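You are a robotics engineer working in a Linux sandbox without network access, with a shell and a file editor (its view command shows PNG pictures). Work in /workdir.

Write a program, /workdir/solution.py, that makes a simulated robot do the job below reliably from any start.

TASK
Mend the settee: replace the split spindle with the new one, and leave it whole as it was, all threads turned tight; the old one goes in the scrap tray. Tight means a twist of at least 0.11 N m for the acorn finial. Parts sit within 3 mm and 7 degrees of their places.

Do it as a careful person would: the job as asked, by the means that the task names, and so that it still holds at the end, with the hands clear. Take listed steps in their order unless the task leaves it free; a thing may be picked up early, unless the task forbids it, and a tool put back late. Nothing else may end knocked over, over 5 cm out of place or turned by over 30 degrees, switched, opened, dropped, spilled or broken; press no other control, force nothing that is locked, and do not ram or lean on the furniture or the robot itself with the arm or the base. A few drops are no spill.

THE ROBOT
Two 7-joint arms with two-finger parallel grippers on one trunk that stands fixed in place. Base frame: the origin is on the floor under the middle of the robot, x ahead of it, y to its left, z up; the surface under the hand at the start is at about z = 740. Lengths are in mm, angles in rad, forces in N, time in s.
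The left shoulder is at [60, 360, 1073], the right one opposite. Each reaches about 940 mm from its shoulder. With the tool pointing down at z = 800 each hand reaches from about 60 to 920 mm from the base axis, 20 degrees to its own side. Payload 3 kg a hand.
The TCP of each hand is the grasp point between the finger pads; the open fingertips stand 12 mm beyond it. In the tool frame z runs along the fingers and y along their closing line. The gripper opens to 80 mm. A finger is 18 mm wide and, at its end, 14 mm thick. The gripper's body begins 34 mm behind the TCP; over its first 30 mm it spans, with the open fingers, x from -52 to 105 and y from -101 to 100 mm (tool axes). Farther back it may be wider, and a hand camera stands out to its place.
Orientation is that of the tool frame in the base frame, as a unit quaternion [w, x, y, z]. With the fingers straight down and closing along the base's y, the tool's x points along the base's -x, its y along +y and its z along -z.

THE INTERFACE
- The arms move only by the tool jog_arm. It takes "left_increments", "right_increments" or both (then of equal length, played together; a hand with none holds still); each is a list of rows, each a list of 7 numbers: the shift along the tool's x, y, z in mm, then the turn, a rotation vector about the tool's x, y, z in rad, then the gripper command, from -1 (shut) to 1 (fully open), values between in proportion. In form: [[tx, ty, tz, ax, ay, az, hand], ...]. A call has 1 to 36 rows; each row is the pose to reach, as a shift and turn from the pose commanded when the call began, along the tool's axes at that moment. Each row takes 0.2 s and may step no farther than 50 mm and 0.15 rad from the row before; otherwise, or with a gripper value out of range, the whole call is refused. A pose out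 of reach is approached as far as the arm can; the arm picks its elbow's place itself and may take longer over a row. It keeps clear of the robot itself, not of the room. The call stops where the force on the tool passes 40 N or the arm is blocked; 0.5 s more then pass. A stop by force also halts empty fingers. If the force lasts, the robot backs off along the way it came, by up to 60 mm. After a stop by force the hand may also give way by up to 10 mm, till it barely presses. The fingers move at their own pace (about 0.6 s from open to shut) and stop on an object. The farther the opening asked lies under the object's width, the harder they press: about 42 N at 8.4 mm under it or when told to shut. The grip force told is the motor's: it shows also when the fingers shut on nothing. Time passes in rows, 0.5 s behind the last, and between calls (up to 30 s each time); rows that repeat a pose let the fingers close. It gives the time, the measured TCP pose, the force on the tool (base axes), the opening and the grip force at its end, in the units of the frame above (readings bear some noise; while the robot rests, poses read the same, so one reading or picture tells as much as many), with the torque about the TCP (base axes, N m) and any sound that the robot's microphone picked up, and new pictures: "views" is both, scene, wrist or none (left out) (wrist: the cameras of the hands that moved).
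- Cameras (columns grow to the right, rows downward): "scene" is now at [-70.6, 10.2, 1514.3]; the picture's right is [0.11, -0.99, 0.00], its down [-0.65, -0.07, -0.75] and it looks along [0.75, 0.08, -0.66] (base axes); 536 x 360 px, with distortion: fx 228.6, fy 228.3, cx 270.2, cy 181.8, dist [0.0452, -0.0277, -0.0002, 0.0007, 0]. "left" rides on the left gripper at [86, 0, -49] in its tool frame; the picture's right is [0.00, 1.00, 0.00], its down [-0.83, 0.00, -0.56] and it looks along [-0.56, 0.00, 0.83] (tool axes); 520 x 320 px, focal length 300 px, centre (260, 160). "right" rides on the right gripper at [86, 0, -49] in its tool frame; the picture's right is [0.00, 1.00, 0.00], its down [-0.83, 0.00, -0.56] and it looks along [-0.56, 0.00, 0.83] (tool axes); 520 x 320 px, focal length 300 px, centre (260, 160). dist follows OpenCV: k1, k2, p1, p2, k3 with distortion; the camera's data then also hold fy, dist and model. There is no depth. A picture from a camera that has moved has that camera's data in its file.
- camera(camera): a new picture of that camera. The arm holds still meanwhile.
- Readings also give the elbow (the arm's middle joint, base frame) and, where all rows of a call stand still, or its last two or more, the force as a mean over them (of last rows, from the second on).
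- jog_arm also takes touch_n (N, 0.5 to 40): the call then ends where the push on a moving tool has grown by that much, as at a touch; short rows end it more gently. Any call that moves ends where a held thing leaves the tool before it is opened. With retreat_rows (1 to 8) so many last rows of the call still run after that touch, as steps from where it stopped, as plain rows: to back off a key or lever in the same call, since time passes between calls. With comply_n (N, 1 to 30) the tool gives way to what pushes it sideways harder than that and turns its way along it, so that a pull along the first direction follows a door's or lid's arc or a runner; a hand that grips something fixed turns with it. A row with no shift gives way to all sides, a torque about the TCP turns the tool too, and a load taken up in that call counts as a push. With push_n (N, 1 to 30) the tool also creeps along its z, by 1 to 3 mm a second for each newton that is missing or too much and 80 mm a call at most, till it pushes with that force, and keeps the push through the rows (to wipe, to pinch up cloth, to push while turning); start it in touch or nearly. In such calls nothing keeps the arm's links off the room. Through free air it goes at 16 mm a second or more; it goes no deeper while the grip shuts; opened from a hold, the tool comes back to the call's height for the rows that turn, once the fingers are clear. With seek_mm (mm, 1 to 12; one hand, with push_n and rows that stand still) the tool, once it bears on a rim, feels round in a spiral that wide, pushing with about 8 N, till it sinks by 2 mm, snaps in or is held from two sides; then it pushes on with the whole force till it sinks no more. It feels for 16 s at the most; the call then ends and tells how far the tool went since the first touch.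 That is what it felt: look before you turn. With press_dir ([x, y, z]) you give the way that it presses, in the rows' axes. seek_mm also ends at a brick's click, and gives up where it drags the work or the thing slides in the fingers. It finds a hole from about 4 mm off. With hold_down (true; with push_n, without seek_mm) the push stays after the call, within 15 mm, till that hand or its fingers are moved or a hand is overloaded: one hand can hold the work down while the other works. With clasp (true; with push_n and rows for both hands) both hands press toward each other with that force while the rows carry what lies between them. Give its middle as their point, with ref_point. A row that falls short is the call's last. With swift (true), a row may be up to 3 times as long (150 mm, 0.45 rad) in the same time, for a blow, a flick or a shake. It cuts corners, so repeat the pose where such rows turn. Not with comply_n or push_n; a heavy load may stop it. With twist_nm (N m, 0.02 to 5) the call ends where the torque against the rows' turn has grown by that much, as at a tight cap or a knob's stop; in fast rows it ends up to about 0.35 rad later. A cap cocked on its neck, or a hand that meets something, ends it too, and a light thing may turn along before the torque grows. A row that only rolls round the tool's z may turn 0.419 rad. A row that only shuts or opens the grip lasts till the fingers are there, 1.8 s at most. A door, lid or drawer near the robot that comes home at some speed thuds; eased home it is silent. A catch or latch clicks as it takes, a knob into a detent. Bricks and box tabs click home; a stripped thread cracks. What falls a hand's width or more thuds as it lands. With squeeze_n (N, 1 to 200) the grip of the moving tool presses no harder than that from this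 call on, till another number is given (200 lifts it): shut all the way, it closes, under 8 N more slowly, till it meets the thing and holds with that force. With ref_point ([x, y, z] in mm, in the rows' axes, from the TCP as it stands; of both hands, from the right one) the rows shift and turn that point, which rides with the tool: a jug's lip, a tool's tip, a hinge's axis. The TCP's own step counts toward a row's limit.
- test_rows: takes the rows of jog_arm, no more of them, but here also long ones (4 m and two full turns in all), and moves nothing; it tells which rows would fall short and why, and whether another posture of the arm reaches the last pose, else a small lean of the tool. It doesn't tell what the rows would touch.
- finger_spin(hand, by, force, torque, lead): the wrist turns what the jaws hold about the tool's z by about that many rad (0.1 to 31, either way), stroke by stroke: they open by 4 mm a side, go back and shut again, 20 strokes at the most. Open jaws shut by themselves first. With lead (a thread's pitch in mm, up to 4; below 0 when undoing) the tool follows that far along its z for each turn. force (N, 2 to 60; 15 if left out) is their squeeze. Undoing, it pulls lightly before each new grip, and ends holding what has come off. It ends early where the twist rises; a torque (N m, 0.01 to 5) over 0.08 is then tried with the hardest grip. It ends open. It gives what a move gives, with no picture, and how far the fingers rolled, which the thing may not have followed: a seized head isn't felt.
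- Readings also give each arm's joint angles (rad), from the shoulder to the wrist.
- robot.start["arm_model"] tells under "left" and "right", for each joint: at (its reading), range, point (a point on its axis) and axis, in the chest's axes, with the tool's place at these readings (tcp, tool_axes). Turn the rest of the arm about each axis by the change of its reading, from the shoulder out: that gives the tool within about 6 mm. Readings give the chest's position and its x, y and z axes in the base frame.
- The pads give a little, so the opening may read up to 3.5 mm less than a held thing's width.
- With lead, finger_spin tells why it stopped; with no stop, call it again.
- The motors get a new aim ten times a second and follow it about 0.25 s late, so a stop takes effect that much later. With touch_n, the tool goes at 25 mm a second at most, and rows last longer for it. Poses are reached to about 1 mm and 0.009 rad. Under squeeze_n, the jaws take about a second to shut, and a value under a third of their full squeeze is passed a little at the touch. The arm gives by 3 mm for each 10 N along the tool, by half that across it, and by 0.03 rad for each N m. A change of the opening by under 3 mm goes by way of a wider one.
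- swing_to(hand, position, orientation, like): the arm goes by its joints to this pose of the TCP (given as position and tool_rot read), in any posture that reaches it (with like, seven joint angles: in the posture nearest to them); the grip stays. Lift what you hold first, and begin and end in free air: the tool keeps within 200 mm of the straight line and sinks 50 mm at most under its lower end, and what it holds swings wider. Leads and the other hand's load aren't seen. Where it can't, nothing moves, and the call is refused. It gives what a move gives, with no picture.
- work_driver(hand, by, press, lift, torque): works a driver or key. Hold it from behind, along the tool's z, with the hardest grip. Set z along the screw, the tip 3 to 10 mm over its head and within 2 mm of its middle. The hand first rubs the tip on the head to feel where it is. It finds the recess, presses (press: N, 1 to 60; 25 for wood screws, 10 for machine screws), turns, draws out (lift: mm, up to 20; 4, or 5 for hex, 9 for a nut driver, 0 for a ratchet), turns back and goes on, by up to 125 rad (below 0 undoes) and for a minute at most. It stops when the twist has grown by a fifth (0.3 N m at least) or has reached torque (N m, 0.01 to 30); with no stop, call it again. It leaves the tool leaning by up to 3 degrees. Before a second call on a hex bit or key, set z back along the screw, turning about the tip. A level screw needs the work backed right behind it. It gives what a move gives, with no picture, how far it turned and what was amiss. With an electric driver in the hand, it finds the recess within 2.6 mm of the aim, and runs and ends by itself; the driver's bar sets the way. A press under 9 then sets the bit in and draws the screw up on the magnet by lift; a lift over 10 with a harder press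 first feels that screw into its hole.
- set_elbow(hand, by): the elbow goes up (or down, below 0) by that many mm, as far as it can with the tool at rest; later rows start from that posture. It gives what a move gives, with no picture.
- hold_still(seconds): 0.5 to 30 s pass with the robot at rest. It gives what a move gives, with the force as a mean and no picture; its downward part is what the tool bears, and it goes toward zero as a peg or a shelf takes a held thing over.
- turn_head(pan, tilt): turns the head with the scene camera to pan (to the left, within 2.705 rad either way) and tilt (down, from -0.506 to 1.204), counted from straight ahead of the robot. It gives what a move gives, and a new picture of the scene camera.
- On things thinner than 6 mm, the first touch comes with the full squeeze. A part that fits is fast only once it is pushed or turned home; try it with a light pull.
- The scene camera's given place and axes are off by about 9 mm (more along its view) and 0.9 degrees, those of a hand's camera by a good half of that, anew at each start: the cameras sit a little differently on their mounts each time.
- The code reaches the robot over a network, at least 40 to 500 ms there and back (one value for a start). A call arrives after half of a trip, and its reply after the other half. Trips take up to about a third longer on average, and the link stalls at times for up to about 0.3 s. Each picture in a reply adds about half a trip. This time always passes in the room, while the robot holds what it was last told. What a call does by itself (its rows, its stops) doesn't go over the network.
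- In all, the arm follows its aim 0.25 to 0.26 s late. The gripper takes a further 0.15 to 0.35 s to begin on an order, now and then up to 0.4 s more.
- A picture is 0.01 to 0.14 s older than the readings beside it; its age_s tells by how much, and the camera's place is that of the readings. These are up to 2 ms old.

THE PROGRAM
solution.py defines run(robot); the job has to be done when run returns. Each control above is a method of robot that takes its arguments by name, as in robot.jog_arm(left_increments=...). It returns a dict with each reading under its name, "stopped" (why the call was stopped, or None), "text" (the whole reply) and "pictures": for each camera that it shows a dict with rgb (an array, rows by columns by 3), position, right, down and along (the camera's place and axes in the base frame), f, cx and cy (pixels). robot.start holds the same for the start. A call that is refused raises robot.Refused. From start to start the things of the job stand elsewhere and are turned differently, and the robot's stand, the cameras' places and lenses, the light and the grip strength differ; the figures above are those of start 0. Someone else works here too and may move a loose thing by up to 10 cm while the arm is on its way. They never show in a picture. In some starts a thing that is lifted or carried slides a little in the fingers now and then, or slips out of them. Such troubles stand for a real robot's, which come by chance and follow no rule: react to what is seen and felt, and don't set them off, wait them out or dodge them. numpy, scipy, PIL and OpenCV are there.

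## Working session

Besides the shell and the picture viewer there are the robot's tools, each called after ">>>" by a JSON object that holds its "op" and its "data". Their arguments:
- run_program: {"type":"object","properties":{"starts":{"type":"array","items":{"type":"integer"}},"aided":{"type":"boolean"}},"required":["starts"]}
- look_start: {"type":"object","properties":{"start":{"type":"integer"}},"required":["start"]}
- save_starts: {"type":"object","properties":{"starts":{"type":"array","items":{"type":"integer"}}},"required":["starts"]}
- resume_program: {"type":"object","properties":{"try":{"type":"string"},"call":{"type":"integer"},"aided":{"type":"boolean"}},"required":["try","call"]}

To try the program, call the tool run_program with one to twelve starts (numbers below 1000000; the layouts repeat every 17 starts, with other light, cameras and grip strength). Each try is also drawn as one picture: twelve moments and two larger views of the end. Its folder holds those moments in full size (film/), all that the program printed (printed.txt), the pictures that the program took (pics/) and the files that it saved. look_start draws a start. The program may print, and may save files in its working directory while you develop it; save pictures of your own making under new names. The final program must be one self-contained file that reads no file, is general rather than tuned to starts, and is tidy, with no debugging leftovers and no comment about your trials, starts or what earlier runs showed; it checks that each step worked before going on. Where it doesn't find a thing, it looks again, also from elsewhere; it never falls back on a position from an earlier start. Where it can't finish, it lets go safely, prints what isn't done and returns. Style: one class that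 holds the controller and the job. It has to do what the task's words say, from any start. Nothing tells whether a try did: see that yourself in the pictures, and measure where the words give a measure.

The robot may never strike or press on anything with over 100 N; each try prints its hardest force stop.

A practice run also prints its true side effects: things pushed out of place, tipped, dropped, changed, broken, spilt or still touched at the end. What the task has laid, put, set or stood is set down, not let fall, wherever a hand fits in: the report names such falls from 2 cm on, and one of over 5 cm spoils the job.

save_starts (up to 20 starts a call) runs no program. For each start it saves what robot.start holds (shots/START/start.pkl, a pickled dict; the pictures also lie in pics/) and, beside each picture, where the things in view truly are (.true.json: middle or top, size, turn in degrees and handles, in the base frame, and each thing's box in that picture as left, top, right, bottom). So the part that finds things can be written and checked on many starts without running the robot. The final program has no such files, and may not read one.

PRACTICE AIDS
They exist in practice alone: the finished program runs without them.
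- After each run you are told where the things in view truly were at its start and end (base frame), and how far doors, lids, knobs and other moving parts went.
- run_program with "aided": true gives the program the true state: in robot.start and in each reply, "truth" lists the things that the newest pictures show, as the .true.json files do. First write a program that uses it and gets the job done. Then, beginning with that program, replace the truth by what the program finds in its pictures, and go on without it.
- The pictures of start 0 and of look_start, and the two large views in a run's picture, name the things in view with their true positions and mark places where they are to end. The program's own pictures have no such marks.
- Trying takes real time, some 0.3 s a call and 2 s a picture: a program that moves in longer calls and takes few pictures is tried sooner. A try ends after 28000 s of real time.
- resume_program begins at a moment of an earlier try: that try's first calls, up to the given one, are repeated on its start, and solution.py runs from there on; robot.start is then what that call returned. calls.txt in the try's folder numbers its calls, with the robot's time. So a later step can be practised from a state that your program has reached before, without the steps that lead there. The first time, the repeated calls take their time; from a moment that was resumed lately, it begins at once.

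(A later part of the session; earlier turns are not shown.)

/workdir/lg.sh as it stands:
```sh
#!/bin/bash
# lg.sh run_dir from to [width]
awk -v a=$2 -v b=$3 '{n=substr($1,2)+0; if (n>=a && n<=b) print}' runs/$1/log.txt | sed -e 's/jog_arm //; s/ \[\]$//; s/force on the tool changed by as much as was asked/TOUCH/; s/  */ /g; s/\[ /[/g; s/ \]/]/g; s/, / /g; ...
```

```bash
cd /workdir; cat src/h_handle.py
```

```text
    def review(self):
        """Look the settee over, and bring the places of its movable parts up to date."""
        views = [self.look_at_settee((30 * self.sign, 0, 130), 340, 0.2 * self.sign, 0.85)]
        if not self.follow_settee(views):
            views = self.look_around(self.where("settee")[:3, 3], 520, (-0.4, 1.0), (0.4, 1.3))
            if not self.follow_settee(views):
                raise RuntimeError("the settee is not to be found")
        views.append(self.look_at_settee((105 * self.sign, -10, 160), 220, 0.8 * self.sign, 0.45))
        play = {"settee": SLID, "crest rail": (0, 0, 3, 0, 0.03, 0), self.bobbin: RISEN,
                self.arm_rest: (0.3, 0.3, 2, 0.06, 0.06, 0.1), self.finial: RISEN,
                self.far_finial: RISEN, "new spindle": (0.5, 0.5, 3, 0.02, 0.02, 0)}
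        fit = self.refit(views, {name: play[name] for name in play if name in self.fitted()})
        if match(fit, "settee", "crest rail") < 0.6:
            raise RuntimeError("the settee has moved")
        return fit

    def astray(self, name, point=(0, 0, 0)):
        """How far a point of a fitted part is from its proper place, in the settee's axes."""
        seat = SEATS.get(name, self.socket)
        return apply(self.poses[name], point) - apply(seat, point)

    # ------------------------------------------------------------------------ handling

    def pick_grasp(self, name, poses, opening, costs=0.0, onward=None):
        """Choose a hand and one of some tool poses on a thing; gives that in the thing's frame.

        onward(grasp) lists the tool poses that would put the thing where it is to go.
        """
        runs = [[backed(pose, distance) for distance in (HOVER, 30, 0)] for pose in poses]
        grasps, later, totals = inv(self.where(name)) @ np.array(poses), {}, {}
        for hand in HANDS:
            rates = self.rate(hand, runs, opening, [name]) + costs + 0.2 * (hand != self.hand)
            for k in np.flatnonzero(np.isfinite(rates)):
                kind = hand, tuple(grasps[k, 2, :3].round(2))
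                if onward and kind not in later:
                    later[kind] = self.rate(hand, descents(onward(right_way_up(name, grasps[k]))),
                                            opening, [name]).min()
                totals[hand, k] = rates[k] + later.get(kind, 0)
        if min(totals.values(), default=np.inf) == np.inf:
            raise RuntimeError(f"no hand can get at the {name}")
        hand, k = min(totals, key=totals.get)
        self.use(hand)
        return grasps[k]

    def reach_for(self, name, grasp, opening):
        """Bring the open fingers round a thing, with a last look at it on the way."""
        self.grip(opening)
        self.go(backed(self.where(name) @ grasp, HOVER))
        mover = self.parents[name] or name
        fit = self.refit([self.picture()], {mover: SLID if mover == "settee" else (6, 6, 0, 0, 0, 0)})
        if min(match(fit, mover), match(fit, name) + 0.15) < 0.55:
            raise RuntimeError(f"the {name} is not where it was")
        pose = self.where(name) @ grasp
        self.settle(backed(pose, 35))
        if not self.glide(pose, touch_n=5):
            raise RuntimeError(f"the fingers met something on their way to the {name}")

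    def take(self, name, width):
        self.grip(0)
        if not width - 4.5 < self.opening(self.hand) < width + 2:
            raise RuntimeError(f"the fingers did not close on the {name}")
        self.note(name, self.where(name), self.hand)
        self.poses[name] = inv(right_way_up(name, self.grasp_on(name)))

    def pick_up(self, name, width, onward=None, leans=(0.3, 0.45, 0.6, 0.15)):
        """Lift a loose part off the table, in a grasp that suits what comes next."""
        place, opening = self.where(name), width + 18
        if self.lies(name):
            point, leans = np.append(place[:2, 3], self.table + 17.5), (-0.85, -0.7, -0.4, 0, 0.25)
            headings = heading_of(place[:3, 2]) + np.array([0, np.pi])
        else:
            point, headings = apply(place, 6 * UP * ("spindle" in name)), COMPASS
        poses = [tool_at(point, *way) for way in lattice(headings, leans)]
        costs = np.tile(0.15 * np.arange(len(leans)), len(headings))
        self.reach_for(name, self.pick_grasp(name, poses, opening, costs, onward), opening)
        self.take(name, width)
        self.carry(raised(self.aims[self.hand], HOVER + 20))

    def carry(self, *poses, **options):
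        """Glide with a thing in the fingers, and make sure that it is still there."""
        arrived = self.glide(*poses, **options)
        self.check_hold()
        return arrived

    def check_hold(self):
        if self.opening(self.hand) < 9:
            raise RuntimeError(f"the {self.held()[0]} slipped out of the fingers")

    def let_go(self, name, opening, parent=None):
        self.note(name, self.where(name), parent)
        self.grip(opening)
        self.glide(backed(self.aims[self.hand], HOVER))

    def grasp_on(self, name):
        return inv(self.poses[name])

    def see_in_hand(self, name, spreads=None):
        """Measure how the held thing sits in the fingers, and with it what else is asked for."""
        self.check_hold()
        self.poses[name][1, 3] = 0
        view = self.picture()
        return view, self.refit([view], {name: (2, 0.3, 2, 0, 0.03, 0), **(spreads or {})})

    def standings(self, name, spots, grasp):
        """Tool poses that stand a thing on a spot, or so nearly that it rights itself."""
        tilt = np.clip(np.arctan2(-grasp[2, 0], -grasp[2, 2]) - 0.45, 0, 0.3)
        return [upright_over(grasp, spot, heading) @ frame(R=turn(y=tilt))
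                for spot in spots - UP * body_of(name)[:, 2].min() for heading in COMPASS[::2]]

    def stand(self, name, spots):
        """Stand the held thing upright on one of some spots of the table."""
        runs = descents(self.standings(name, spots, self.grasp_on(name)))
        number = self.choose(runs, 48, np.arange(len(runs)) * 0.003, [self.hand], without=[name], least=4)
        self.go(runs[number][0])
        self.see_in_hand(name)
        pose = self.standings(name, spots, self.grasp_on(name))[number]
        if not self.carry(raised(pose, 9), touch_n=3):
            raise RuntimeError("something is in the way on the table")
        if self.carry(raised(pose, -6), step=2, touch_n=2.5):
            raise RuntimeError("the table was not felt")
        self.let_go(name, 48)
        self.note(name, frame((*self.where(name)[:2, 3], self.table - body_of(name)[:, 2].min())))

    def seatings(self, seat, grasp):
        """The tool poses, one for each heading, that hold a thing at its seat on the settee."""
        place = apply(self.where("settee"), seat[:3, 3])
        return [upright_over(grasp, place, self.facing() + aside) for aside in np.arange(28) * np.pi / 14]

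    def layings(self, name, grasp):
        """Tool poses that lay a thing in the tray, flat enough for it to settle without a fall."""
        body = apply(inv(grasp), body_of(name))
        floor = apply(self.where("scrap tray"), 4.5 * UP)
        poses = [tool_at((0, 0, 0), *way) for way in lattice(COMPASS, np.arange(-5, 3) * 0.15)]
        return [frame(floor - (*apply(pose, body).mean(0)[:2], apply(pose, body)[:, 2].min())) @ pose
                for pose in poses if abs((pose @ inv(grasp))[2, 2]) < 0.62]

    def aim_at(self, name, seat, height):
        """Hold a thing upright over its seat on the settee, by sight; gives the pose that seats it."""
        runs = descents(self.seatings(seat, self.grasp_on(name)))
        costs = 0.3 * (1 - np.cos(np.arange(28) * np.pi / 14))
        number = self.choose(runs, 40, costs, [self.hand], without=[name])
        self.go(runs[number][0])
        for up in (HOVER, height):
            self.settle(raised(self.seatings(seat, self.grasp_on(name))[number], up))
            _, fit = self.see_in_hand(name, {"settee": SLID})
            if match(fit, "settee", "crest rail") < 0.55:
                raise RuntimeError("the settee is not where it was")
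        return self.seatings(seat, self.grasp_on(name))[number]

    def move_settee(self, move):
        """Lift the settee a little by its crest rail, and shift it by a motion of the table plane."""
        rail = self.where("crest rail")
        grasps = [tool_at((0, 0, 4), *way) for way in lattice([0, np.pi], [-0.3, -0.45])]
        runs = [[backed(rail @ grasp, HOVER), rail @ grasp, move @ rail @ grasp] for grasp in grasps]
        self.reach_for("crest rail", grasps[self.choose(runs, 44, without=self.fitted())], 44)
        self.grip(0)
        if not 17 < self.opening(self.hand) < 24:
            raise RuntimeError("the fingers did not close on the crest rail")
        start, tool = self.aims[self.hand], self.tool(self.hand)
        self.glide(raised(start, 5), raised(move @ start, 5), move @ start, step=4)
        self.note("settee", self.tool(self.hand) @ inv(tool) @ self.where("settee"))
        place = self.where("settee")
        self.note("settee", frame((*place[:2, 3], self.table), turn(z=heading_of(place[:3, 0]))))
        self.grip(44)
        self.glide(backed(self.aims[self.hand], HOVER))
        self.review()

    def reach_for_finial(self, name):
        poses = [tool_at(self.where(name)[:3, 3], heading) for heading in COMPASS]
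        self.reach_for(name, self.pick_grasp(name, poses, 48), 48)

    def centre_on(self, name):
        """Note that turning a finial has drawn its post under the hand."""
        drift = self.tool(self.hand)[:3, 3] - apply(self.where("settee"), SEATS[name][:3, 3])
        self.note("settee", frame(drift * (1, 1, 0)) @ self.where("settee"))
        self.note(name, self.where("settee") @ raised(SEATS[name], drift[2]), "settee")

    def leave_finial(self, name):
        """Draw back from a finial that was turned, and see how high it stands on its post."""
        self.centre_on(name)
        self.grip(48)
        self.glide(backed(self.aims[self.hand], HOVER))
        view = self.look_at_settee(SEATS[name][:3, 3] * (0.7, 1, 0.75), 270, 0, 0.65)
        if not (self.follow_settee([view]) and match(self.refit([view], {name: RISEN}), name) > 0.5):
            raise RuntimeError(f"the {name} is not seen on its post")
        return self.astray(name)[2]

    def turn_tight(self, name):
        """Run a finial down its thread in quick strokes, then turn it slowly till it is tight."""
        for _ in range(14):
            if self.wrist() > WOUND - 0.5 or self.grips[self.hand] > -1:
                self.regrip(-WOUND)
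            if self.roll(WOUND - self.wrist(), twist_nm=0.07):
                continue
            if self.wrist() > WOUND - 0.4:
                self.regrip(WOUND - 1.5)
            twists = []
            while len(twists) < 2 or (len(twists) < 8 and np.mean(twists[-2:]) > 0.05):
                self.roll(0.065)
                twists.append(self.now[f"{self.hand}_ft_torque"][2])
                if len(twists) > 3 and np.mean(twists[-3:]) > TIGHT:
                    if self.leave_finial(name) > 1.5:
                        raise RuntimeError("it is tight but not screwed home")
                    return
        raise RuntimeError("it does not get tight")

    def arm_rest_at(self, swing, lift=None, tilt=None):
        """A pose of the arm rest on its post; by default, one that passes over the spindle's tip."""
        lift = np.interp(swing, (0.35, 0.5), (10.5, 4)) if lift is None else lift
        tilt = np.interp(swing, (0.35, 0.5), (0.044, 0)) if tilt is None else tilt
        return self.where("settee") @ raised(SEATS[self.arm_rest], lift) @ frame(
            R=turn(z=self.sign * swing) @ turn(x=-tilt))

    def swing(self):
        return self.sign * heading_of(self.poses[self.arm_rest][:3, 0])

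    def swing_arm_rest(self, goal):
        """Take the arm rest, lift it and swing it round its post; gives the grasp on it."""
        def path():
            return [self.arm_rest_at(first, tilt=0), *map(self.arm_rest_at, np.linspace(first, goal, 10))]

        first = self.swing()
        grasps = [tool_at((0, -out, 7), np.pi / 2, lean)
                  for out, lean in ((72, 0.2), (76, 0.1), (70, 0.3), (79, 0), (70, 0.42))]
        runs = [[backed(self.where(self.arm_rest) @ grasp, HOVER)] + [pose @ grasp for pose in path()]
                for grasp in grasps]
        grasp = grasps[self.choose(runs, 44, 0.1 * np.arange(5),
                                   without=[self.arm_rest, "split spindle", "new spindle"])]
        self.reach_for(self.arm_rest, grasp, 44)
        self.settle(self.where(self.arm_rest) @ grasp)
        self.take(self.arm_rest, 26)
        if not self.carry(*[pose @ grasp for pose in path()], step=7, touch_n=9):
            raise RuntimeError("the arm rest is stuck")
        self.poses[self.bobbin] = raised(SEATS[self.bobbin], 10.5 * (goal == 0))
        self.poses["crest rail"] = raised(SEATS["crest rail"], 5) @ frame(R=turn(y=-0.04 * self.sign))
        return grasp
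```

```bash
cd /workdir; cat src/i_steps.py
```

```text
    # ------------------------------------------------------------------------ the steps

    def bring_near(self):
        """If a finial is out of reach from above, shift the settee by as little as will do."""
        def farthest(place):
            return max(min(norm(self.from_shoulder(hand, apply(place, SEATS[name][:3, 3]))[:2])
                           for hand in HANDS) for name in (self.finial, self.far_finial))

        place = self.where("settee")
        if farthest(place) <= REACH:
            return
        corners = lattice([-125, -60, 0, 60, 125], [-56, 0, 56], [10, 70])
        moves = [frame(place[:3, 3] + (x, y, 0), turn(z=a) @ place[:3, :3]) @ inv(place)
                 for x, y, a in lattice(range(-80, 1, 4), range(-40, 41, 8), np.arange(-3, 4) * 0.05)]
        moves.sort(key=lambda move: norm(apply(move @ place, corners) - apply(place, corners)))
        around = self.others(self.fitted())
        for move in moves:
            if (farthest(move @ place) < REACH - 10
                    and gaps(apply(move @ place, corners), 0, around).min() > 15):
                self.move_settee(move)
                break
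        if farthest(self.where("settee")) > REACH:
            raise RuntimeError("a finial is still out of reach")

    def ease_far_finial(self):
        """A little play at this end lets the crest rail tilt."""
        self.reach_for_finial(self.far_finial)
        for _ in range(1 if self.astray(self.far_finial)[2] > 0.7 else 2):
            self.regrip(WOUND)
            self.roll(-2 * WOUND)
        if self.leave_finial(self.far_finial) < 1.2:
            raise RuntimeError("it did not come loose")

    def unscrew(self, name):
        """Undo a finial stroke by stroke, till a light pull brings it away."""
        self.reach_for_finial(name)
        rise = self.astray(name)[2]
        while rise < 12:
            self.regrip(WOUND)
            self.roll(-2 * WOUND)
            rise += PITCH * WOUND / np.pi
            start = self.aims[self.hand]
            if rise > 6.5:
                if self.glide(raised(start, 6), step=2, touch_n=2):
                    self.centre_on(name)
                    self.note(name, self.where(name), self.hand)
                    self.carry(raised(self.aims[self.hand], 40))
                    return
                self.glide(start)
        raise RuntimeError(f"the {name} does not come off")

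    def take_finial_off(self):
        name = self.finial
        if self.parents[name] is None:
            self.find(name)
            return
        spots = self.free_spots()
        if not self.held():
            self.unscrew(name)
        self.stand(name, spots)

    def swing_arm_rest_out(self):
        self.review()
        if self.swing() < SWUNG - 0.15:
            grasp = self.swing_arm_rest(SWUNG)
            self.carry(self.arm_rest_at(SWUNG, 0) @ grasp, step=2, touch_n=4)
            self.let_go(self.arm_rest, 44, "settee")
            if match(self.review(), self.arm_rest) < 0.5 or self.swing() < SWUNG - 0.15:
                raise RuntimeError("it does not stand aside")

    def scrap_split_spindle(self):
        name = "split spindle"
        if self.failures:
            self.find("scrap tray")
        if self.parents[name] == "settee":
            poses = [tool_at(apply(self.where(name), 6 * UP), self.facing() + aside, lean)
                     for aside, lean in lattice(np.arange(-4, 5) * 0.25, [0.45, 0.6, 0.3])]
            costs = np.tile([0, 0.1, 0.4], 9)
            self.reach_for(name, self.pick_grasp(name, poses, 36, costs, partial(self.layings, name)), 36)
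            self.take(name, 19)
            if not self.carry(raised(self.aims[self.hand], 16), touch_n=5):
                raise RuntimeError("it does not come out")
            self.carry(raised(self.aims[self.hand], 44))
        elif not self.held():
            self.find(name)
            if not self.in_tray(name):
                self.pick_up(name, 19, partial(self.layings, name))
        if self.held():
            self.lay_in_tray(name)
            if not (self.examine(name, self.where(name)) and self.in_tray(name)):
                raise RuntimeError("it is not seen in the tray")

    def in_tray(self, name):
        return (np.abs(change(self.where("scrap tray"), self.where(name))[:2]) < (58, 43)).all()

    def lay_in_tray(self, name):
        runs = descents(self.layings(name, self.grasp_on(name)))
        steep = np.array([abs((run[-1] @ self.poses[name])[2, 2]) for run in runs])
        pose = runs[self.choose(runs, 34, 2 * steep, [self.hand], without=[name], least=4)][-1]
        self.go(raised(pose, HOVER + 40))
        view, tray = self.see_in_hand(name)[0], self.where("scrap tray")
        if not self.follow_tray([view]):
            raise RuntimeError("the tray is not where it was")
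        pose = frame((self.where("scrap tray") - tray)[:3, 3]) @ pose
        self.carry(raised(pose, 35))
        self.carry(raised(pose, -4), touch_n=2)
        if self.tool(self.hand)[2, 3] > pose[2, 3] + 10:
            raise RuntimeError("something is in the way at the tray")
        self.note(name, self.where(name))
        self.grip(34)
        self.glide(raised(self.aims[self.hand], HOVER + 20))

    def fit_new_spindle(self):
        name = "new spindle"
        if self.parents[name] is None:
            if self.failures:
                self.find(name)
            self.pick_up(name, 19, partial(self.seatings, self.socket))
        if self.held():
            pose = self.aim_at(name, self.socket, TENON + 10)
            self.settle(raised(pose, TENON + 4))
            self.carry(raised(pose, -3), step=2, touch_n=4)
            if self.tool(self.hand)[2, 3] > pose[2, 3] + 3:
                raise RuntimeError("its tenon did not go into the seat")
            self.let_go(name, 36, "settee")
            self.poses[name] = self.socket.copy()
        if match(self.review(), name) < 0.4 or self.astray(name)[2] > 2.5:
            raise RuntimeError("it does not stand in the seat")

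    def swing_arm_rest_home(self):
        if self.parents["new spindle"] != "settee":
            self.swing_arm_rest_out()
            self.fit_new_spindle()
        grasp = self.swing_arm_rest(0)
        self.see_in_hand(self.arm_rest, {"settee": SLID, "new spindle": (0.5, 0.5, 0, 0.02, 0.02, 0)})
        grasp = inv(self.poses[self.arm_rest])
        self.settle(self.arm_rest_at(0) @ grasp)
        self.carry(self.arm_rest_at(0, tilt=0) @ grasp, self.arm_rest_at(0, -2, 0) @ grasp, step=2, touch_n=6)
        self.let_go(self.arm_rest, 44, "settee")
        self.poses[self.bobbin] = SEATS[self.bobbin].copy()
        self.review()
        if norm(self.astray(self.arm_rest, (0, -80, 0))) > 2.5:
            raise RuntimeError("it does not sit on the spindle")

    def press_rail_down(self):
        end = np.array([105 * self.sign, 0, 0])
        if self.astray("crest rail", end)[2] > 1.2:
            poses = [self.where("crest rail") @ tool_at((78 * self.sign, 0, 27), heading, lean)
                     for heading in (0, np.pi) for lean in (0, -0.2, 0.2)]
            grasp = self.pick_grasp("crest rail", poses, 0, 0.5 * np.array([0, 1, 1, 0, 1, 1]))
            self.reach_for("crest rail", grasp, 0)
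            above = self.aims[self.hand]
            self.glide(raised(above, -20), step=3, touch_n=10)
            self.glide(raised(above, 45))
            self.poses["crest rail"] = SEATS["crest rail"].copy()
            self.grip(48)
            self.review()
            if self.astray("crest rail", end)[2] > 2:
                raise RuntimeError("it stays up")

    def put_finial_on(self):
        name = self.finial
        if self.parents[name] == "settee" and self.failures % 2 == 0:
            self.unscrew(name)
        if self.parents[name] is None:
            if self.failures:
                self.find(name)
            if self.lies(name):
                spots = self.free_spots()
                self.pick_up(name, 28, partial(self.standings, name, spots))
            else:
                self.pick_up(name, 28, partial(self.seatings, SEATS[name]), leans=[0])
        if not self.held():
            self.reach_for_finial(name)
        elif self.grasp_on(name)[2, 2] > -0.995:
            self.stand(name, self.free_spots())
            self.find(name)
            return self.put_finial_on()
        else:
            self.set_on_post(name)
        self.turn_tight(name)

    def set_on_post(self, name):
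        """Lower the held finial onto its post, with the wrist wound back for the first stroke."""
        place = apply(self.aim_at(name, SEATS[name], 22), self.poses[name][:3, 3])
        self.roll(-WOUND - self.wrist(), 0)
        pose = upright_over(self.grasp_on(name), place, heading_of(self.aims[self.hand][:3, 1]) - np.pi / 2)
        self.settle(raised(pose, 12))
        if self.carry(pose, step=2, touch_n=4):
            raise RuntimeError("the post was not felt")
        self.note(name, self.where(name), "settee")

    def tighten_far_finial(self):
        self.review()
        self.reach_for_finial(self.far_finial)
        self.turn_tight(self.far_finial)

    def put_settee_back(self):
        place = self.where("settee")
        off = change(self.first_place, place)
        if norm(off[:2]) > 25 or abs(off[5]) > 0.25:
            self.move_settee(self.first_place @ inv(place))

    def inspect(self):
        fit = self.review()
        for name in (self.finial, self.far_finial, "crest rail", self.bobbin, self.arm_rest, "new spindle"):
            if (self.parents[name] != "settee" or fit.found[name] < 0.3 * fit.expected[name]
                    or norm(self.astray(name, body_of(name).mean(0))) > 3):
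                raise RuntimeError(f"the {name} is not in its place")

    def stand_down(self):
        """Set down whatever is still held, and take the hand clear."""
        for name in self.held():
            self.stand(name, self.free_spots())
        self.go(HOMES[self.hand])

    # ------------------------------------------------------------------------ the whole job

    def withdraw(self):
        """Draw the hand back from whatever it was at; a loose part that it holds comes along."""
        for name in self.held():
            if name == self.arm_rest:
                self.note(name, self.where(name), "settee")
            elif self.opening(self.hand) < 9:
                self.give_up_for_lost(name)
        if self.held():
            self.glide(raised(self.aims[self.hand], HOVER), touch_n=8)
        else:
            self.grip(min(max(self.opening(self.hand) + 16, 36), 48))
            self.glide(backed(self.aims[self.hand], HOVER), touch_n=8)

    def give_up_for_lost(self, name):
        """Note that a part has fallen, to somewhere about below its last place."""
        self.note(name, frame((*self.where(name)[:2, 3], self.table), turn(y=np.pi / 2)))

    def take_stock(self):
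        """Look the settee over, and see whether a part has come off it."""
        fit = self.review()
        for name in (self.finial, "split spindle", "new spindle"):
            if name in self.fitted() and fit.found[name] < 0.2 * fit.expected[name] - 3:
                self.give_up_for_lost(name)

    def attempt(self, text, step):
        """Carry out a step, with fresh looks and other choices after any trouble."""
        for self.failures in range(ATTEMPTS):
            try:
                if self.failures:
                    self.withdraw()
                if self.failures and step not in (self.survey, self.stand_down):
                    self.take_stock()
                step()
                return True
            except (RuntimeError, self.robot.Refused) as trouble:
                print(f"Trying to {text}: {trouble}")
        return False

    def mend(self):
        steps = self.steps()
        while steps and self.attempt(*steps[0]):
            del steps[0]
        if steps:
            self.withdraw()
        self.attempt("take the hands clear", self.stand_down)
        print("Not done: " + "; ".join(text for text, _ in steps) if steps else "The settee is mended.")

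    def steps(self):
        return [("find the parts", self.survey),
                ("bring the settee within reach", self.bring_near),
                ("ease the far finial", self.ease_far_finial),
                ("take the near finial off", self.take_finial_off),
                ("swing the arm rest aside", self.swing_arm_rest_out),
                ("put the split spindle in the scrap tray", self.scrap_split_spindle),
                ("fit the new spindle", self.fit_new_spindle),
                ("put the arm rest back", self.swing_arm_rest_home),
                ("press the crest rail down", self.press_rail_down),
                ("screw the near finial on", self.put_finial_on),
                ("tighten the far finial", self.tighten_far_finial),
                ("put the settee back", self.put_settee_back),
                ("check the settee", self.inspect)]


def run(robot):
    Mender(robot).mend()
```

```bash
cd /workdir; ls runs | tail -8; ls runs/023_start4 runs/023_start13; ./lg.sh 023_start4 86 130 230; echo; ./lg.sh 023_start13 86 112 230
```

```text
022_start3
022_start4
022_start5
022_start9
023_start0
023_start13
023_start4
023_start5
runs/023_start13:
calls.txt
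film
film.png
log.txt
pics
printed.txt
shots.pkl
solution.py
state_107.pkl
state_123.pkl
state_35.pkl
state_50.pkl
state_90.pkl

runs/023_start4:
calls.txt
film
film.png
log.txt
pics
printed.txt
shots.pkl
solution.py
state_110.pkl
state_129.pkl
state_36.pkl
state_52.pkl
state_91.pkl
#87 t191 r8.0 refit 1v 0.1s settee 0.28 | right finial [-0.1 -0.1 -0.1] r[73.2 164.1 0.8] m0.88/43
#88 t194 r8.1 right [567.1 -244.6 767.4] F [-0.8 -0.4 0.0] T [0.0 -0.02 -0.01] op 27.3 w0.22 
#89 t196 r8.1 right [568.2 -244.6 758.4] F [-0.6 -0.8 -0.1] T [0.03 0.01 -0.02] op 27.3 w0.22 row 7 (right TOUCH
#91 t198 r8.1 ===== take the near finial off state saved
#91 t198 r8.1 route 2 legs 0.2s
#94 t203 r8.2 refit 1v 0.3s settee 0.99 | settee [477.3 5.7 738.4] r[-0. -0. -90.9] m0.98/304
#96 t206 r8.3 refit 2v 0.6s settee 0.98 | settee [476.9 6. 738.4] r[-0. -0. -91.] m0.98/579 | crest rail d[0. 0. -0.1] r[0. -0. 0.] m0.97/214 | right bobbin d[0. 0. 0.4] m0.93/64 | right arm rest d[-0. 0. -0.2] r[-0.4 0.3 -0.1] m0
#99 t210 r8.3 refit 1v 0.3s settee 0.98 | settee [477.1 6. 738.4] r[-0. -0. -91.1] m0.98/366
#104 t216 r8.4 right [438.5 -97.9 881.9] F [0.4 -0.1 0.0] T [0.0 0.01 -0.01] op 44.2 w1.55 
#109 t220 r8.5 right [439.5 -98.8 882.3] F [0.6 0.0 0.8] T [-0.02 -0.01 -0.01] op 25.4 w1.55 
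#110 t225 r8.9 right [445.0 -128.0 892.5] F [0.1 -1.8 1.0] T [-0.01 -0.02 -0.1] op 25.4 w0.96 row 22 (right TOUCH
#110 t225 r8.9 ===== TROUBLE state saved
#112 t229 r9.0 right [439.4 -126.9 951.6] F [-0.1 -0.1 0.5] T [-0.03 -0.04 0.01] op 41.3 w0.93 
#114 t232 r9.0 refit 1v 0.2s settee 0.76 | settee [476.4 7.8 738.4] r[-0. -0. -91.2] m0.97/327
#116 t238 r9.1 refit 2v 0.5s settee 0.98 | settee [475.8 7.7 738.4] r[-0. -0. -91.3] m0.98/545 | crest rail d[0. 0. 5.6] r[0. -2.6 0.] m0.97/185 | right bobbin d[0. 0. 2.] m0.84/96 | right arm rest d[-1.5 -0.9 3.7] r[0.6 6.2 20.9]
#116 t238 r9.1 route 2 legs 0.1s
#119 t245 r9.2 refit 1v 0.2s settee 0.99 | settee [476.3 7.6 738.4] r[-0. -0. -91.2] m0.98/331
#121 t248 r9.2 refit 2v 0.5s settee 0.99 | settee [475.8 7.7 738.4] r[-0. -0. -91.3] m0.99/573 | crest rail d[0. 0. 5.7] r[0. -2.6 0.] m0.97/174 | right bobbin d[0. 0. 2.2] m0.93/77 | right arm rest d[-1. -0.7 2.8] r[4.8 7.5 25.2]
#124 t252 r9.3 refit 1v 0.3s settee 0.95 | settee [475.9 7.9 738.4] r[-0. -0. -91.3] m0.95/323
#129 t257 r9.4 right [440.3 -130.0 888.5] F [-0.1 0.1 0.1] T [0.01 0.01 0.01] op 44.4 w0.59 row 2 (right TOUCH
#129 t257 r9.4 ===== swing the arm rest aside FAILED state saved

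#86 t189 r8.8 refit 1v 0.2s settee 0.00 | right finial [-1.4 0.2 -0.4] r[96. 152.1 0.4] m0.76/40
#87 t192 r8.8 right [364.6 15.0 767.6] F [-0.3 -0.2 -0.1] T [0.01 -0.01 -0.01] op 27.2 w-2.19 
#88 t194 r8.8 right [365.6 14.7 757.8] F [-0.4 0.1 -0.2] T [-0.02 -0.01 -0.03] op 27.2 w-2.19 row 7 (right TOUCH
#90 t196 r8.9 ===== take the near finial off state saved
#90 t196 r8.9 route 2 legs 0.1s
#93 t203 r9.0 refit 1v 0.2s settee 0.98 | settee [556.1 -48.7 738.3] r[0. 0. -80.6] m0.99/331
#95 t207 r9.0 refit 2v 0.6s settee 0.99 | settee [555.7 -48.7 738.3] r[0. 0. -80.6] m0.99/579 | crest rail d[0. 0. 0.3] r[0. -0.1 0.] m0.96/228 | right bobbin d[-0. 0. 0.5] m0.90/82 | right arm rest d[0.1 0.1 0.4] r[0.2 -2. -0.] m
#98 t213 r9.1 refit 1v 0.3s settee 0.94 | settee [555.9 -48.6 738.3] r[0. 0. -80.6] m0.94/373
#103 t218 r9.1 right [536.0 -157.8 882.2] F [-0.1 0.6 -0.1] T [0.01 0.02 -0.01] op 44.0 w1.17 
#106 t221 r9.2 right [537.7 -157.8 881.8] F [-0.8 0.4 -1.6] T [0.02 0.0 0.05] op 25.2 w1.17 
#107 t226 r9.6 right [550.9 -188.4 892.2] F [0.1 -1.2 1.2] T [0.0 -0.05 -0.14] op 25.2 w0.53 row 23 (right TOUCH
#107 t226 r9.6 ===== TROUBLE state saved
#109 t230 r9.7 right [545.8 -189.6 950.1] F [0.3 -0.7 0.2] T [0.0 0.01 0.03] op 41.1 w0.49 
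#111 t233 r9.7 refit 1v 0.2s settee 0.77 | settee [556.5 -48.6 738.3] r[0. 0. -80.4] m0.98/351
```

```bash
cd /workdir; ./lg.sh 023_start5 80 215 200; cat plan.py; cat t1.py; cat ed.py; cat lib.py
```

```text
#80 t206 r8.8 left [643.5 -83.5 980.5] F [0.4 -0.5 -0.9] T [0.03 -0.03 0.05] op 27.1 w-2.55 
#81 t207 r8.9 left [643.1 -83.8 980.3] F [-1.0 -1.1 0.0] T [0.03 0.05 -0.03] op 27.1 w-2.55 row 3 (left TOUCH
#82 t208 r9.0 left [644.1 -83.9 980.4] F [-1.4 0.0 0.3] T [0.0 0.04 -0.02] op 27.1 w-2.55 
#83 t214 r9.2 left [643.3 -83.7 979.9] F [-0.4 -0.3 -0.7] T [0.01 0.0 0.0] op 27.1 w2.25 
#84 t217 r9.7 left [643.9 -83.6 980.6] F [0.2 1.1 -0.1] T [0.02 -0.02 0.01] op 27.1 w-2.56 
#85 t219 r9.8 left [643.8 -83.7 987.4] F [0.7 0.1 1.2] T [0.0 -0.01 -0.01] op 27.1 w-2.55 
#86 t220 r9.8 left [643.4 -83.3 1026.5] F [0.4 0.3 0.0] T [-0.01 0.02 0.01] op 27.1 w-2.56 
#86 t220 r9.9 route 2 legs 0.1s
#89 t229 r10.0 refit 1v 0.2s settee 0.00 | right finial [-1.6 0.4 -0.6] r[174.3 -44.6 0.8] m0.88/43
#90 t233 r10.1 left [428.1 -166.5 767.7] F [0.2 -0.4 -0.4] T [0.03 0.01 0.01] op 27.1 w1.38 
#91 t235 r10.1 left [427.7 -165.8 758.3] F [-0.3 0.4 0.4] T [0.01 -0.02 0.02] op 27.1 w1.37 row 7 (left TOUCH
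#93 t238 r10.1 ===== take the near finial off state saved
#93 t238 r10.1 route 2 legs 0.1s
#96 t245 r10.2 refit 1v 0.2s settee 0.99 | settee [579.9 9.7 739.2] r[0. 0. -76.4] m0.98/322
#98 t248 r10.3 refit 2v 0.5s settee 0.93 | settee [579.5 9.4 739.2] r[0. 0. -76.3] m0.91/788 | crest rail d[0. 0. 0.1] r[-0. -0.1 -0.] m0.98/276 | right bobbin d[0. 0. 0.7] m0.74/82 | right arm rest d
#102 t259 r10.4 refit 1v 0.2s settee 0.94 | settee [580.1 9.4 739.2] r[0. 0. -76.4] m0.94/338
#105 t265 r10.5 right [568.5 -100.8 879.9] F [0.6 -0.1 -1.0] T [0.0 0.02 -0.01] op 44.0 w1.13 
#109 t270 r10.6 right [570.2 -100.8 881.8] F [0.2 1.0 -0.8] T [-0.06 0.04 -0.03] op 25.4 w1.13 
#110 t278 r11.2 right [605.9 -148.8 887.7] F [0.9 -0.1 -0.7] T [-0.02 0.01 0.0] op 25.4 w0.11 
#111 t280 r11.3 right [613.1 -152.2 886.3] F [0.7 0.5 0.0] T [-0.01 0.03 0.0] op 25.4 w-0.01 
#112 t282 r11.4 right [613.2 -151.7 882.7] F [0.4 0.3 -0.1] T [0.03 -0.02 -0.02] op 25.4 w-0.00 
#116 t287 r11.5 refit 1v 0.3s settee 0.90 | settee [581. 8.6 739.2] r[0. 0. -76.1] m0.95/381
#118 t292 r11.6 refit 2v 0.6s settee 0.94 | settee [581.1 8.8 739.2] r[0. 0. -76.2] m0.95/674 | crest rail d[0. 0. 5.5] r[0. -2.8 0.] m0.87/226 | right bobbin d[0. 0. 2.1] m0.66/107 | right arm rest d
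#118 t292 r11.6 ===== swing the arm rest aside state saved
#121 t301 r11.7 refit 1v 0.2s settee 0.93 | settee [581.3 9.1 739.2] r[0. 0. -76.1] m0.93/408
#126 t309 r11.8 right [567.2 -103.6 853.1] F [-0.3 1.1 0.4] T [-0.01 0.0 0.04] op 36.6 w2.60 
#127 t311 r11.8 right [567.3 -103.8 853.3] F [0.5 0.0 0.5] T [0.01 0.0 -0.02] op 18.0 w2.60 
#128 t312 r11.9 right [566.9 -104.1 869.7] F [-0.7 -0.6 0.1] T [0.03 0.04 0.01] op 18.0 w2.56 
#129 t314 r11.9 right [566.9 -103.9 913.3] F [-0.1 -0.3 -0.6] T [0.03 0.01 -0.01] op 18.0 w2.46 
#129 t314 r11.9 route 2 legs 0.3s
#132 t324 r12.1 refit 1v 0.2s settee 0.90 | split spindle [2.8 0. 6.1] r[62.3 -142.9 -14.] m0.26/34
#132 t324 r12.1 search 1v dark 0.0s [(0.61 [644.0 -200.0 739.0])]
#133 t327 r12.1 right [639.9 -206.2 802.6] F [-0.3 -0.4 0.1] T [-0.02 -0.02 -0.02] op 18.0 w1.79 
#134 t329 r12.2 right [639.3 -206.1 766.3] F [-0.8 -0.5 0.0] T [0.01 -0.01 -0.01] op 18.0 w1.71 row 2 (right TOUCH
#136 t333 r12.2 route 2 legs 0.1s
#141 t343 r12.3 search 2v wood 0.0s [(0.36 [663.0 -189.0 773.0])]
#141 t343 r12.3 search 2v wood 0.0s [(0.81 [648.0 -213.0 749.0])]
#141 t343 r12.3 refit 2v 0.3s settee 0.80 | split spindle [645.2 -213.6 751.8] r[-52.4 78.5 52.4] m0.76/62
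#141 t343 r12.3 refit 2v 0.2s settee 0.80 | split spindle [667.9 -188.8 773.8] m0.11/41
#141 t343 r12.3 ===== put the split spindle in the scrap tray state saved
#145 t351 r12.5 refit 1v 0.2s settee 0.77 | new spindle [625.4 168.5 773.8] m0.88/119
#150 t359 r12.5 left [624.0 168.6 778.9] F [0.3 -0.8 0.8] T [0.02 0.01 -0.02] op 36.8 w1.54 
#151 t361 r12.6 left [624.0 168.6 779.1] F [0.5 0.1 -0.2] T [0.01 0.02 0.0] op 18.0 w1.54 
#152 t363 r12.6 left [625.3 167.9 858.4] F [0.4 -0.3 -0.4] T [-0.05 0.0 0.0] op 18.0 w1.46 
#152 t363 r12.6 route 3 legs 0.6s
#156 t374 r12.8 left [568.4 -103.6 911.2] F [-0.7 0.5 1.0] T [-0.03 -0.03 0.04] op 18.0 w-2.36 
#157 t374 r12.9 refit 1v 0.3s settee 0.82 | new spindle [4.2 0.1 4.8] r[-130.1 -87. 39.7] m0.40/43 | settee [579.6 9.1 739.2] r[0. 0. -76.1] m0.82/395
#158 t377 r12.9 left [567.1 -102.4 873.0] F [-0.1 -0.4 -0.2] T [-0.01 0.01 -0.02] op 18.0 w-2.42 
#159 t377 r12.9 refit 1v 0.4s settee 0.77 | new spindle [4.1 1.1 4.6] r[-130.6 -87.3 39.] m0.75/54 | settee [579.7 8.8 739.2] r[0. 0. -76.] m0.77/396
#160 t379 r12.9 left [567.3 -102.4 867.2] F [-0.1 -0.4 -0.6] T [-0.06 -0.01 -0.03] op 18.0 w-2.41 
#161 t380 r13.0 left [566.3 -103.7 866.9] F [0.3 0.3 -0.2] T [-0.02 0.0 0.0] op 18.0 w-2.41 
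#162 t381 r13.0 left [567.5 -103.6 866.9] F [0.8 -0.2 -0.3] T [-0.01 0.05 -0.02] op 18.0 w-2.41 
#163 t383 r13.1 left [568.0 -103.4 859.7] F [0.6 -0.5 -0.7] T [0.01 0.0 -0.02] op 18.0 w-2.42 row 6 (left TOUCH
#163 t383 r13.1 ===== TROUBLE state saved
#164 t387 r13.1 left [568.3 -103.5 920.5] F [-0.7 0.0 0.9] T [-0.02 -0.02 0.03] op 18.0 w-2.30 
#166 t389 r13.2 refit 1v 0.3s settee 0.88 | settee [580.1 9.2 739.2] r[0. 0. -76.3] m0.96/308
#168 t392 r13.3 refit 2v 0.6s settee 0.92 | settee [579.8 8.9 739.2] r[0. 0. -76.3] m0.91/800 | crest rail d[0. 0. 0.3] r[0. -0.3 0.] m0.96/157 | right bobbin d[0. 0. 0.9] m0.80/39 | right arm rest d[
#170 t396 r13.3 left [567.7 -104.4 912.0] F [-0.3 0.2 0.5] T [0.0 -0.01 0.02] op 18.0 w-2.32 
#171 t397 r13.4 left [567.7 -104.2 912.1] F [0.1 -0.8 0.3] T [-0.01 -0.02 0.01] op 18.0 w-2.33 
#172 t398 r13.4 left [566.0 -104.0 912.0] F [0.2 0.1 0.0] T [-0.01 0.02 0.01] op 18.0 w-2.33 
#173 t399 r13.4 left [566.3 -102.9 912.2] F [-0.7 -0.3 -0.1] T [0.01 -0.05 -0.02] op 18.0 w-2.33 
#174 t399 r13.4 refit 1v 0.3s settee 0.80 | new spindle [4.8 0.5 4.1] r[-130.5 -87.3 39.] m0.81/42 | settee [579.3 8.7 739.2] r[0. 0. -76.2] m0.80/388
#175 t402 r13.5 left [567.2 -103.8 874.2] F [-0.6 0.6 0.0] T [0.04 -0.01 0.01] op 18.0 w-2.39 
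#176 t403 r13.5 left [567.4 -102.7 873.0] F [-1.3 1.0 -1.3] T [-0.03 -0.03 -0.02] op 18.0 w-2.40 
#177 t404 r13.5 left [567.4 -102.8 873.0] F [-0.1 -0.7 -0.2] T [0.01 0.0 0.03] op 18.0 w-2.40 
#178 t404 r13.5 refit 1v 0.3s settee 0.76 | new spindle [4.2 0.8 4.6] r[-130.9 -87.6 38.4] m0.82/55 | settee [579.3 8.8 739.2] r[0. 0. -76.2] m0.76/394
#179 t406 r13.5 left [566.1 -103.4 867.1] F [-0.3 0.5 0.5] T [0.01 -0.02 -0.02] op 18.0 w-2.39 
#180 t409 r13.7 left [566.6 -103.6 852.4] F [-0.1 0.0 0.8] T [-0.02 0.0 -0.01] op 18.0 w-2.42 row 10 (left TOUCH
#184 t414 r13.8 refit 1v 0.3s settee 0.98 | settee [579.5 9.4 739.2] r[0. 0. -76.6] m0.98/347
#186 t418 r13.9 refit 2v 0.7s settee 0.92 | settee [579.2 9. 739.2] r[0. 0. -76.5] m0.90/868 | crest rail d[0. 0. 0.2] r[0. -0.1 0.] m0.98/253 | right bobbin d[0. 0. 0.8] m0.73/83 | right arm rest d[0
#186 t418 r13.9 ===== fit the new spindle state saved
#190 t428 r14.0 refit 1v 0.3s settee 0.97 | settee [580. 8.8 739.2] r[0. 0. -76.8] m0.97/217
#195 t436 r14.1 right [610.8 -152.9 882.1] F [0.4 0.8 0.0] T [0.01 -0.01 0.02] op 44.0 w-0.09 
#200 t443 r14.2 right [609.7 -151.9 882.8] F [0.1 -0.4 0.4] T [0.01 0.02 0.04] op 25.4 w-0.08 
#201 t451 r14.9 right [570.7 -106.9 896.0] F [0.4 -0.6 -2.0] T [-0.06 0.1 -0.03] op 25.4 w0.93 
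#202 t452 r15.0 right [569.7 -101.6 895.7] F [-0.1 -1.5 -0.2] T [-0.01 0.04 0.0] op 25.4 w1.00 
#203 t452 r15.0 refit 1v 0.3s settee 0.98 | right arm rest [-75.1 0.1 14.8] r[124.4 -124. -5.6] m0.63/14 | settee [579.7 8.8 739.2] r[0. 0. -76.6] m0.98/241 | new spindle [105.1 -40. 107.2] m0.72/13
#204 t454 r15.1 right [569.6 -102.7 896.2] F [-1.7 0.2 -0.2] T [0.02 0.06 0.04] op 25.4 w1.00 
#205 t456 r15.1 right [569.6 -102.4 896.1] F [0.6 0.1 0.4] T [-0.03 0.04 -0.01] op 25.4 w1.00 
#206 t457 r15.2 right [569.8 -101.5 896.9] F [1.2 -0.7 -2.0] T [-0.02 0.13 -0.14] op 25.4 w1.01 
#207 t458 r15.3 right [568.8 -101.1 897.0] F [1.3 -1.3 -0.6] T [-0.01 0.07 -0.14] op 25.4 w1.00 
#208 t462 r15.5 right [568.2 -101.5 883.3] F [0.0 0.9 0.7] T [-0.02 -0.01 -0.05] op 25.4 w1.02 row 13 (right TOUCH
#212 t467 r15.6 refit 1v 0.2s settee 0.87 | settee [579.5 9.1 739.2] r[0. 0. -76.7] m0.92/346
#214 t472 r15.7 refit 2v 0.5s settee 0.95 | settee [579.4 9.4 739.2] r[0. 0. -76.9] m0.96/660 | crest rail d[0. 0. 5.6] r[0. -2.8 0.] m0.89/228 | right bobbin d[0. 0. 0.6] m0.64/109 | right arm rest d
#214 t472 r15.7 ===== put the arm rest back state saved
#215 t475 r15.7 right [579.8 -193.5 995.3] F [0.0 -0.6 -1.3] T [-0.01 0.01 0.05] op 0.0 w-0.97 
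"""kinematic stand-in for the robot, to check planning on all layouts"""
from lib import *
import inspect as insp, traceback
class Dummy:
    class Refused(Exception): pass
    def __init__(s, start): s.start = start
class AllFound(dict):
    def __missing__(s, k): return 100
class Plan(Mender):
    def __init__(s, n, verbose=0):
        st = pickle.load(open(f'shots/{n}/start.pkl', 'rb')); s.verbose = verbose; s.n = n
        super().__init__(Dummy(st)); s.now = dict(st); s.calls = 0; s.pics = 0; s.worst = []
    def put(s, hand, T):
        q, e = s.solve(hand, [T])
        if e[0] < 0.03: s.worst.append(('ease', round(float(e[0]), 2), [f.function for f in insp.stack()[2:7]]))
        x, y, z, w = Rotation.from_matrix(T[:3, :3]).as_quat()
        s.now[f'{hand}_position'] = T[:3, 3].copy(); s.now[f'{hand}_tool_rot'] = [w, x, y, z]; s.now[f'{hand}_joint angles'] = q[0]
    def call(s, control, **a):
        s.calls += 1; h = s.hand; s.now['text'] = ''; stack = [f.function for f in insp.stack()[1:8]]
        stopped = None
        if control == 'swing_to':
            w, x, y, z = a['orientation']; s.put(h, frame(a['position'], Rotation.from_quat([x, y, z, w]).as_matrix()))
        elif control == 'jog_arm':
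            rows = np.array(a[f'{h}_increments']); assert len(rows) <= 36
            d = np.diff(np.vstack([np.zeros(7), rows]), axis=0); assert norm(d[:, :3], axis=1).max() <= 50
            if 'roll' in stack or 'regrip' in stack:
                q6 = s.now[f'{h}_joint angles'][6]; w0 = s.wrist(); s.put(h, s.aims[h] @ nudge(rows[-1][:6]))
            else: s.put(h, s.aims[h] @ nudge(rows[-1][:6]))
            op = (rows[-1][6] + 1) * 40
            if op < 1:
                tcp = s.tool(h)[:3, 3]
                near = min([n for n in s.parents if n not in ('settee', 'scrap tray')], key=lambda n: gaps(tcp[None], 0, s.pieces([n]))[0])
                if gaps(tcp[None], 0, s.pieces([near]))[0] < 4:
                    op = 27 if 'finial' in near else 25.4 if 'arm rest' in near else 21 if 'rail' in near else 17.8
            s.now[f'{h}_opening'] = op
            s.now[f'{h}_ft_torque'] = [0, 0, 0.14]
            if 'twist_nm' in a: stopped = 'twist'
            if 'touch_n' in a and s.expect_touch(stack, a, rows): stopped = 'touch'
        s.now['stopped'] = stopped
        return stopped
    def expect_touch(s, stack, a, rows):
        return ('stand' in stack and a['touch_n'] == 2.5) or ('put_finial_on' in stack and a['touch_n'] == 4)
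    def picture(s, camera=None):
        s.pics += 1
        return View('left camera', None, None, None, np.eye(4), None, None, None, [])
    def refit(s, views, spreads, reaches=None): return Fit(0, AllFound(), AllFound())
    def leave_finial(s, name):
        super().leave_finial(name); st = [f.function for f in insp.stack()]
        z = 2.0 if 'ease_far_finial' in st else 0.0
        s.poses[name] = raised(SEATS[name], z); return z
    def setup(s):
        T = truth(s.n); s.T = T; return T
    def survey(s):
        T = truth(s.n); c = T['settee seat']; s.parents = {}
        pose = frame((*c['centre'][:2], 740), turn(z=np.radians(c['yaw'])))
        s.note('settee', pose)
        for name, seat in SEATS.items(): s.note(name, pose @ seat, 'settee')
        split = 'right' if apply(inv(pose), T['split spindle']['centre'])[0] > 0 else 'left'; sound = 'left' if split == 'right' else 'right'
        s.use('right'); s.go(HOMES['right']); s.use('left'); s.go(HOMES['left'])
        s.sign, s.socket = SIDES[split], SEATS[f"{split} spindle"]
        s.arm_rest, s.bobbin = f"{split} arm rest", f"{split} bobbin"
        s.finial, s.far_finial = f"{split} finial", f"{sound} finial"
        s.note("split spindle", s.where(f"{split} spindle"), "settee"); del s.parents[f"{split} spindle"]
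        s.first_place = s.where("settee")
        t = T['doll scrap tray']; s.note('scrap tray', frame((*t['top'][:2], 740), turn(z=np.radians(t['yaw']))))
        s.note('new spindle', frame(T['spindle']['centre']))
        x, y = [(884,275),(820,425),(828,375),(836,325),(820,275),(825,220),(876,175),(804,225),(796,225),(852,200),(828,225),(820,175),(868,275),(812,125),(924,150),(828,425),(860,150)][s.n]
        s.sheet = [Piece("sheet", SHEET, HIDDEN, frame((x - 10, y, 740)) @ SHEET_LEAN)]
    def follow_tray(s, views): return True
    def examine(s, name, guess):
        s.nearer_hand(guess[:3, 3]); s.look_around(guess[:3, 3], 230, (-0.55, 0.75), (0.55, 0.75)); return True
    def follow_settee(s, views, spreads=None): return True
    def mounted(s, views, poses=None): return views
    def review(s):
        r = super().review()
        st = [f.function for f in insp.stack()]
        if 'swing_arm_rest_home' in st: s.poses[s.arm_rest] = SEATS[s.arm_rest].copy()
        return r
    def choose(s, options, opening, costs=0.0, hands=HANDS, **limits):
        k = super().choose(options, opening, costs, hands, **limits)
        st = [f.function for f in insp.stack()[1:4]]
        if s.verbose and 'look' not in st: print('   ', st[:2], s.hand, k, s.rate(s.hand, [options[k]], opening, **limits).round(2), s.solve(s.hand, options[k])[1].min().round(2))
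        return k
import lib
def fake_sweep(views, marks, places, turns, known=()):
    x, y = places[:, 0], places[:, 1]
    return ((x > 360) & (y > -340) & (y < 380) & (x < 800)).astype(float), None
lib.sweep = fake_sweep
def one(n, verbose=0):
    m = Plan(n, verbose); t = time.time(); hands = []
    for text, step in m.steps():
        try: step(); hands.append(m.hand[0])
        except Exception as e:
            print(n, 'FAIL', text, repr(e), [f.name for f in traceback.extract_tb(e.__traceback__)][1:]); return m
    print(n, 'ok', m.calls, m.pics, ''.join(hands), f'{time.time() - t:.0f}s', m.worst[:2]); return m
if __name__ == '__main__':
    v = 'v' in sys.argv
    for n in [int(a) for a in sys.argv[1:] if a != 'v'] or range(17): one(n, v)
from plan import *
def load(n,path):
    m=Plan(n); m.__dict__.update(pickle.load(open(path,'rb')))
    for h in HANDS: m.put(h,m.aims[h])
    return m
def why(m,hand,options,opening,without=(),clutter=0):
    options=np.array(options); c,l=options.shape[:2]
    q,e=m.solve(hand,options); e=e.reshape(c,l); q=q.reshape(c,l,7)
    for k in range(c):
        obs=m.obstacles(hand,without,clutter)
        g=np.array([m.room(hand,q[k],hand_balls(opening),[o])[1] for o in obs])
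        i=np.unravel_index(g.argmin(),g.shape)
        print(hand,k,'ease',e[k].min().round(2),'step',np.abs(np.diff(q[k],axis=0)).max().round(2),'gap',g.min().round(1),obs[i[0]].name,'pose',i[1],'ball',i[2],hand_balls(opening)[i[2]] if i[2]<len(hand_balls(opening)) else 'forearm')
if __name__=='__main__':
    m=load(4,'runs/021_start4/state_90.pkl')
    first=0;goal=SWUNG
    path=[m.arm_rest_at(first, tilt=0), *map(m.arm_rest_at, np.linspace(first, goal, 10))]
    grasps = [tool_at((0, -70, 7), np.pi / 2, lean) for lean in (0.21, 0.14, 0.3, 0.42)]
    runs = [[backed(m.where(m.arm_rest) @ grasp, HOVER)] + [pose @ grasp for pose in path] for grasp in grasps]
    for h in HANDS: why(m,h,runs,44,[m.arm_rest])
    m=load(0,'runs/021_start0/state_34.pkl')
    poses = [m.where("crest rail") @ tool_at((0, 0, 4), heading, lean) for heading in (0, np.pi) for lean in (0, 0.2, 0.4)]
    runs = [[backed(pose, distance) for distance in (HOVER, 30, 0)] for pose in poses]
    for h in HANDS: why(m,h,runs,44,['crest rail'])
import re,glob
def rep(old,new,count=1):
    hits=[f for f in glob.glob('/workdir/src/*.py') if old in open(f).read()]
    assert len(hits)==1,(old,hits)
    s=open(hits[0]).read(); assert count==0 or s.count(old)==count,(old,s.count(old))
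    open(hits[0],'w').write(s.replace(old,new))
def method(name,new):
    """replace a whole method or function"""
    for f in glob.glob('/workdir/src/*.py'):
        s=open(f).read()
        m=re.search(r'^( {0,4})def '+name+r'\(.*?(?=^\1def |^\1# ---|^(?=\S)|\Z)' ,s,re.S|re.M) if re.search(r'^    def '+name+r'\(',s,re.M) else None
        if re.search(r'^    def '+name+r'\(',s,re.M):
            a=re.search(r'^    def '+name+r'\(',s,re.M).start(); m=re.search(r'^(    def |    # ---|\S)',s[a+5:].split('\n',1)[1],re.M)
            off=s.index('\n',a)+1; b=off+m.start() if m else len(s)
            open(f,'w').write(s[:a]+(new.strip('\n')+'\n\n' if new.strip() else '')+s[b:]); return
        if re.search(r'^def '+name+r'\(',s,re.M):
            a=re.search(r'^def '+name+r'\(',s,re.M).start(); off=s.index('\n',a)+1; m=re.search(r'^\S',s[off:],re.M); b=off+m.start() if m else len(s)
            open(f,'w').write(s[:a]+(new.strip('\n')+'\n\n\n' if new.strip() else '')+s[b:]); return
    raise KeyError(name)
import pickle,sys,time,glob,json,os
exec(''.join(open(f).read() for f in sorted(glob.glob('/workdir/src/*.py'))))
np.set_printoptions(precision=2,suppress=True,linewidth=170)
def truth(s):
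    T={}
    for f in glob.glob(f'/workdir/shots/{s}/pics/*.true.json'):
        for t in json.load(open(f))['things']:
            if t['name']=='spindle' and t['centre'][2]>800: continue
            T[t['name']]=t
    return T
def view_of(shot):
    d = dict(shot['view']); rgb = d['rgb'].astype(np.float32)
    d.update(rgb=rgb, tone=rgb[..., 2] - rgb[..., 0], cues=colour_cues(rgb))
    if d['camera'] != 'scene camera':
        half = shot['opening'] / 2
        d['blinds'] = [Piece("finger", plank((-12, 12), (side * (half - 2), side * (half + 32)), (-45, 14)), HIDDEN, shot['tool']) for side in (-1, 1)]
    return View(**d)
```

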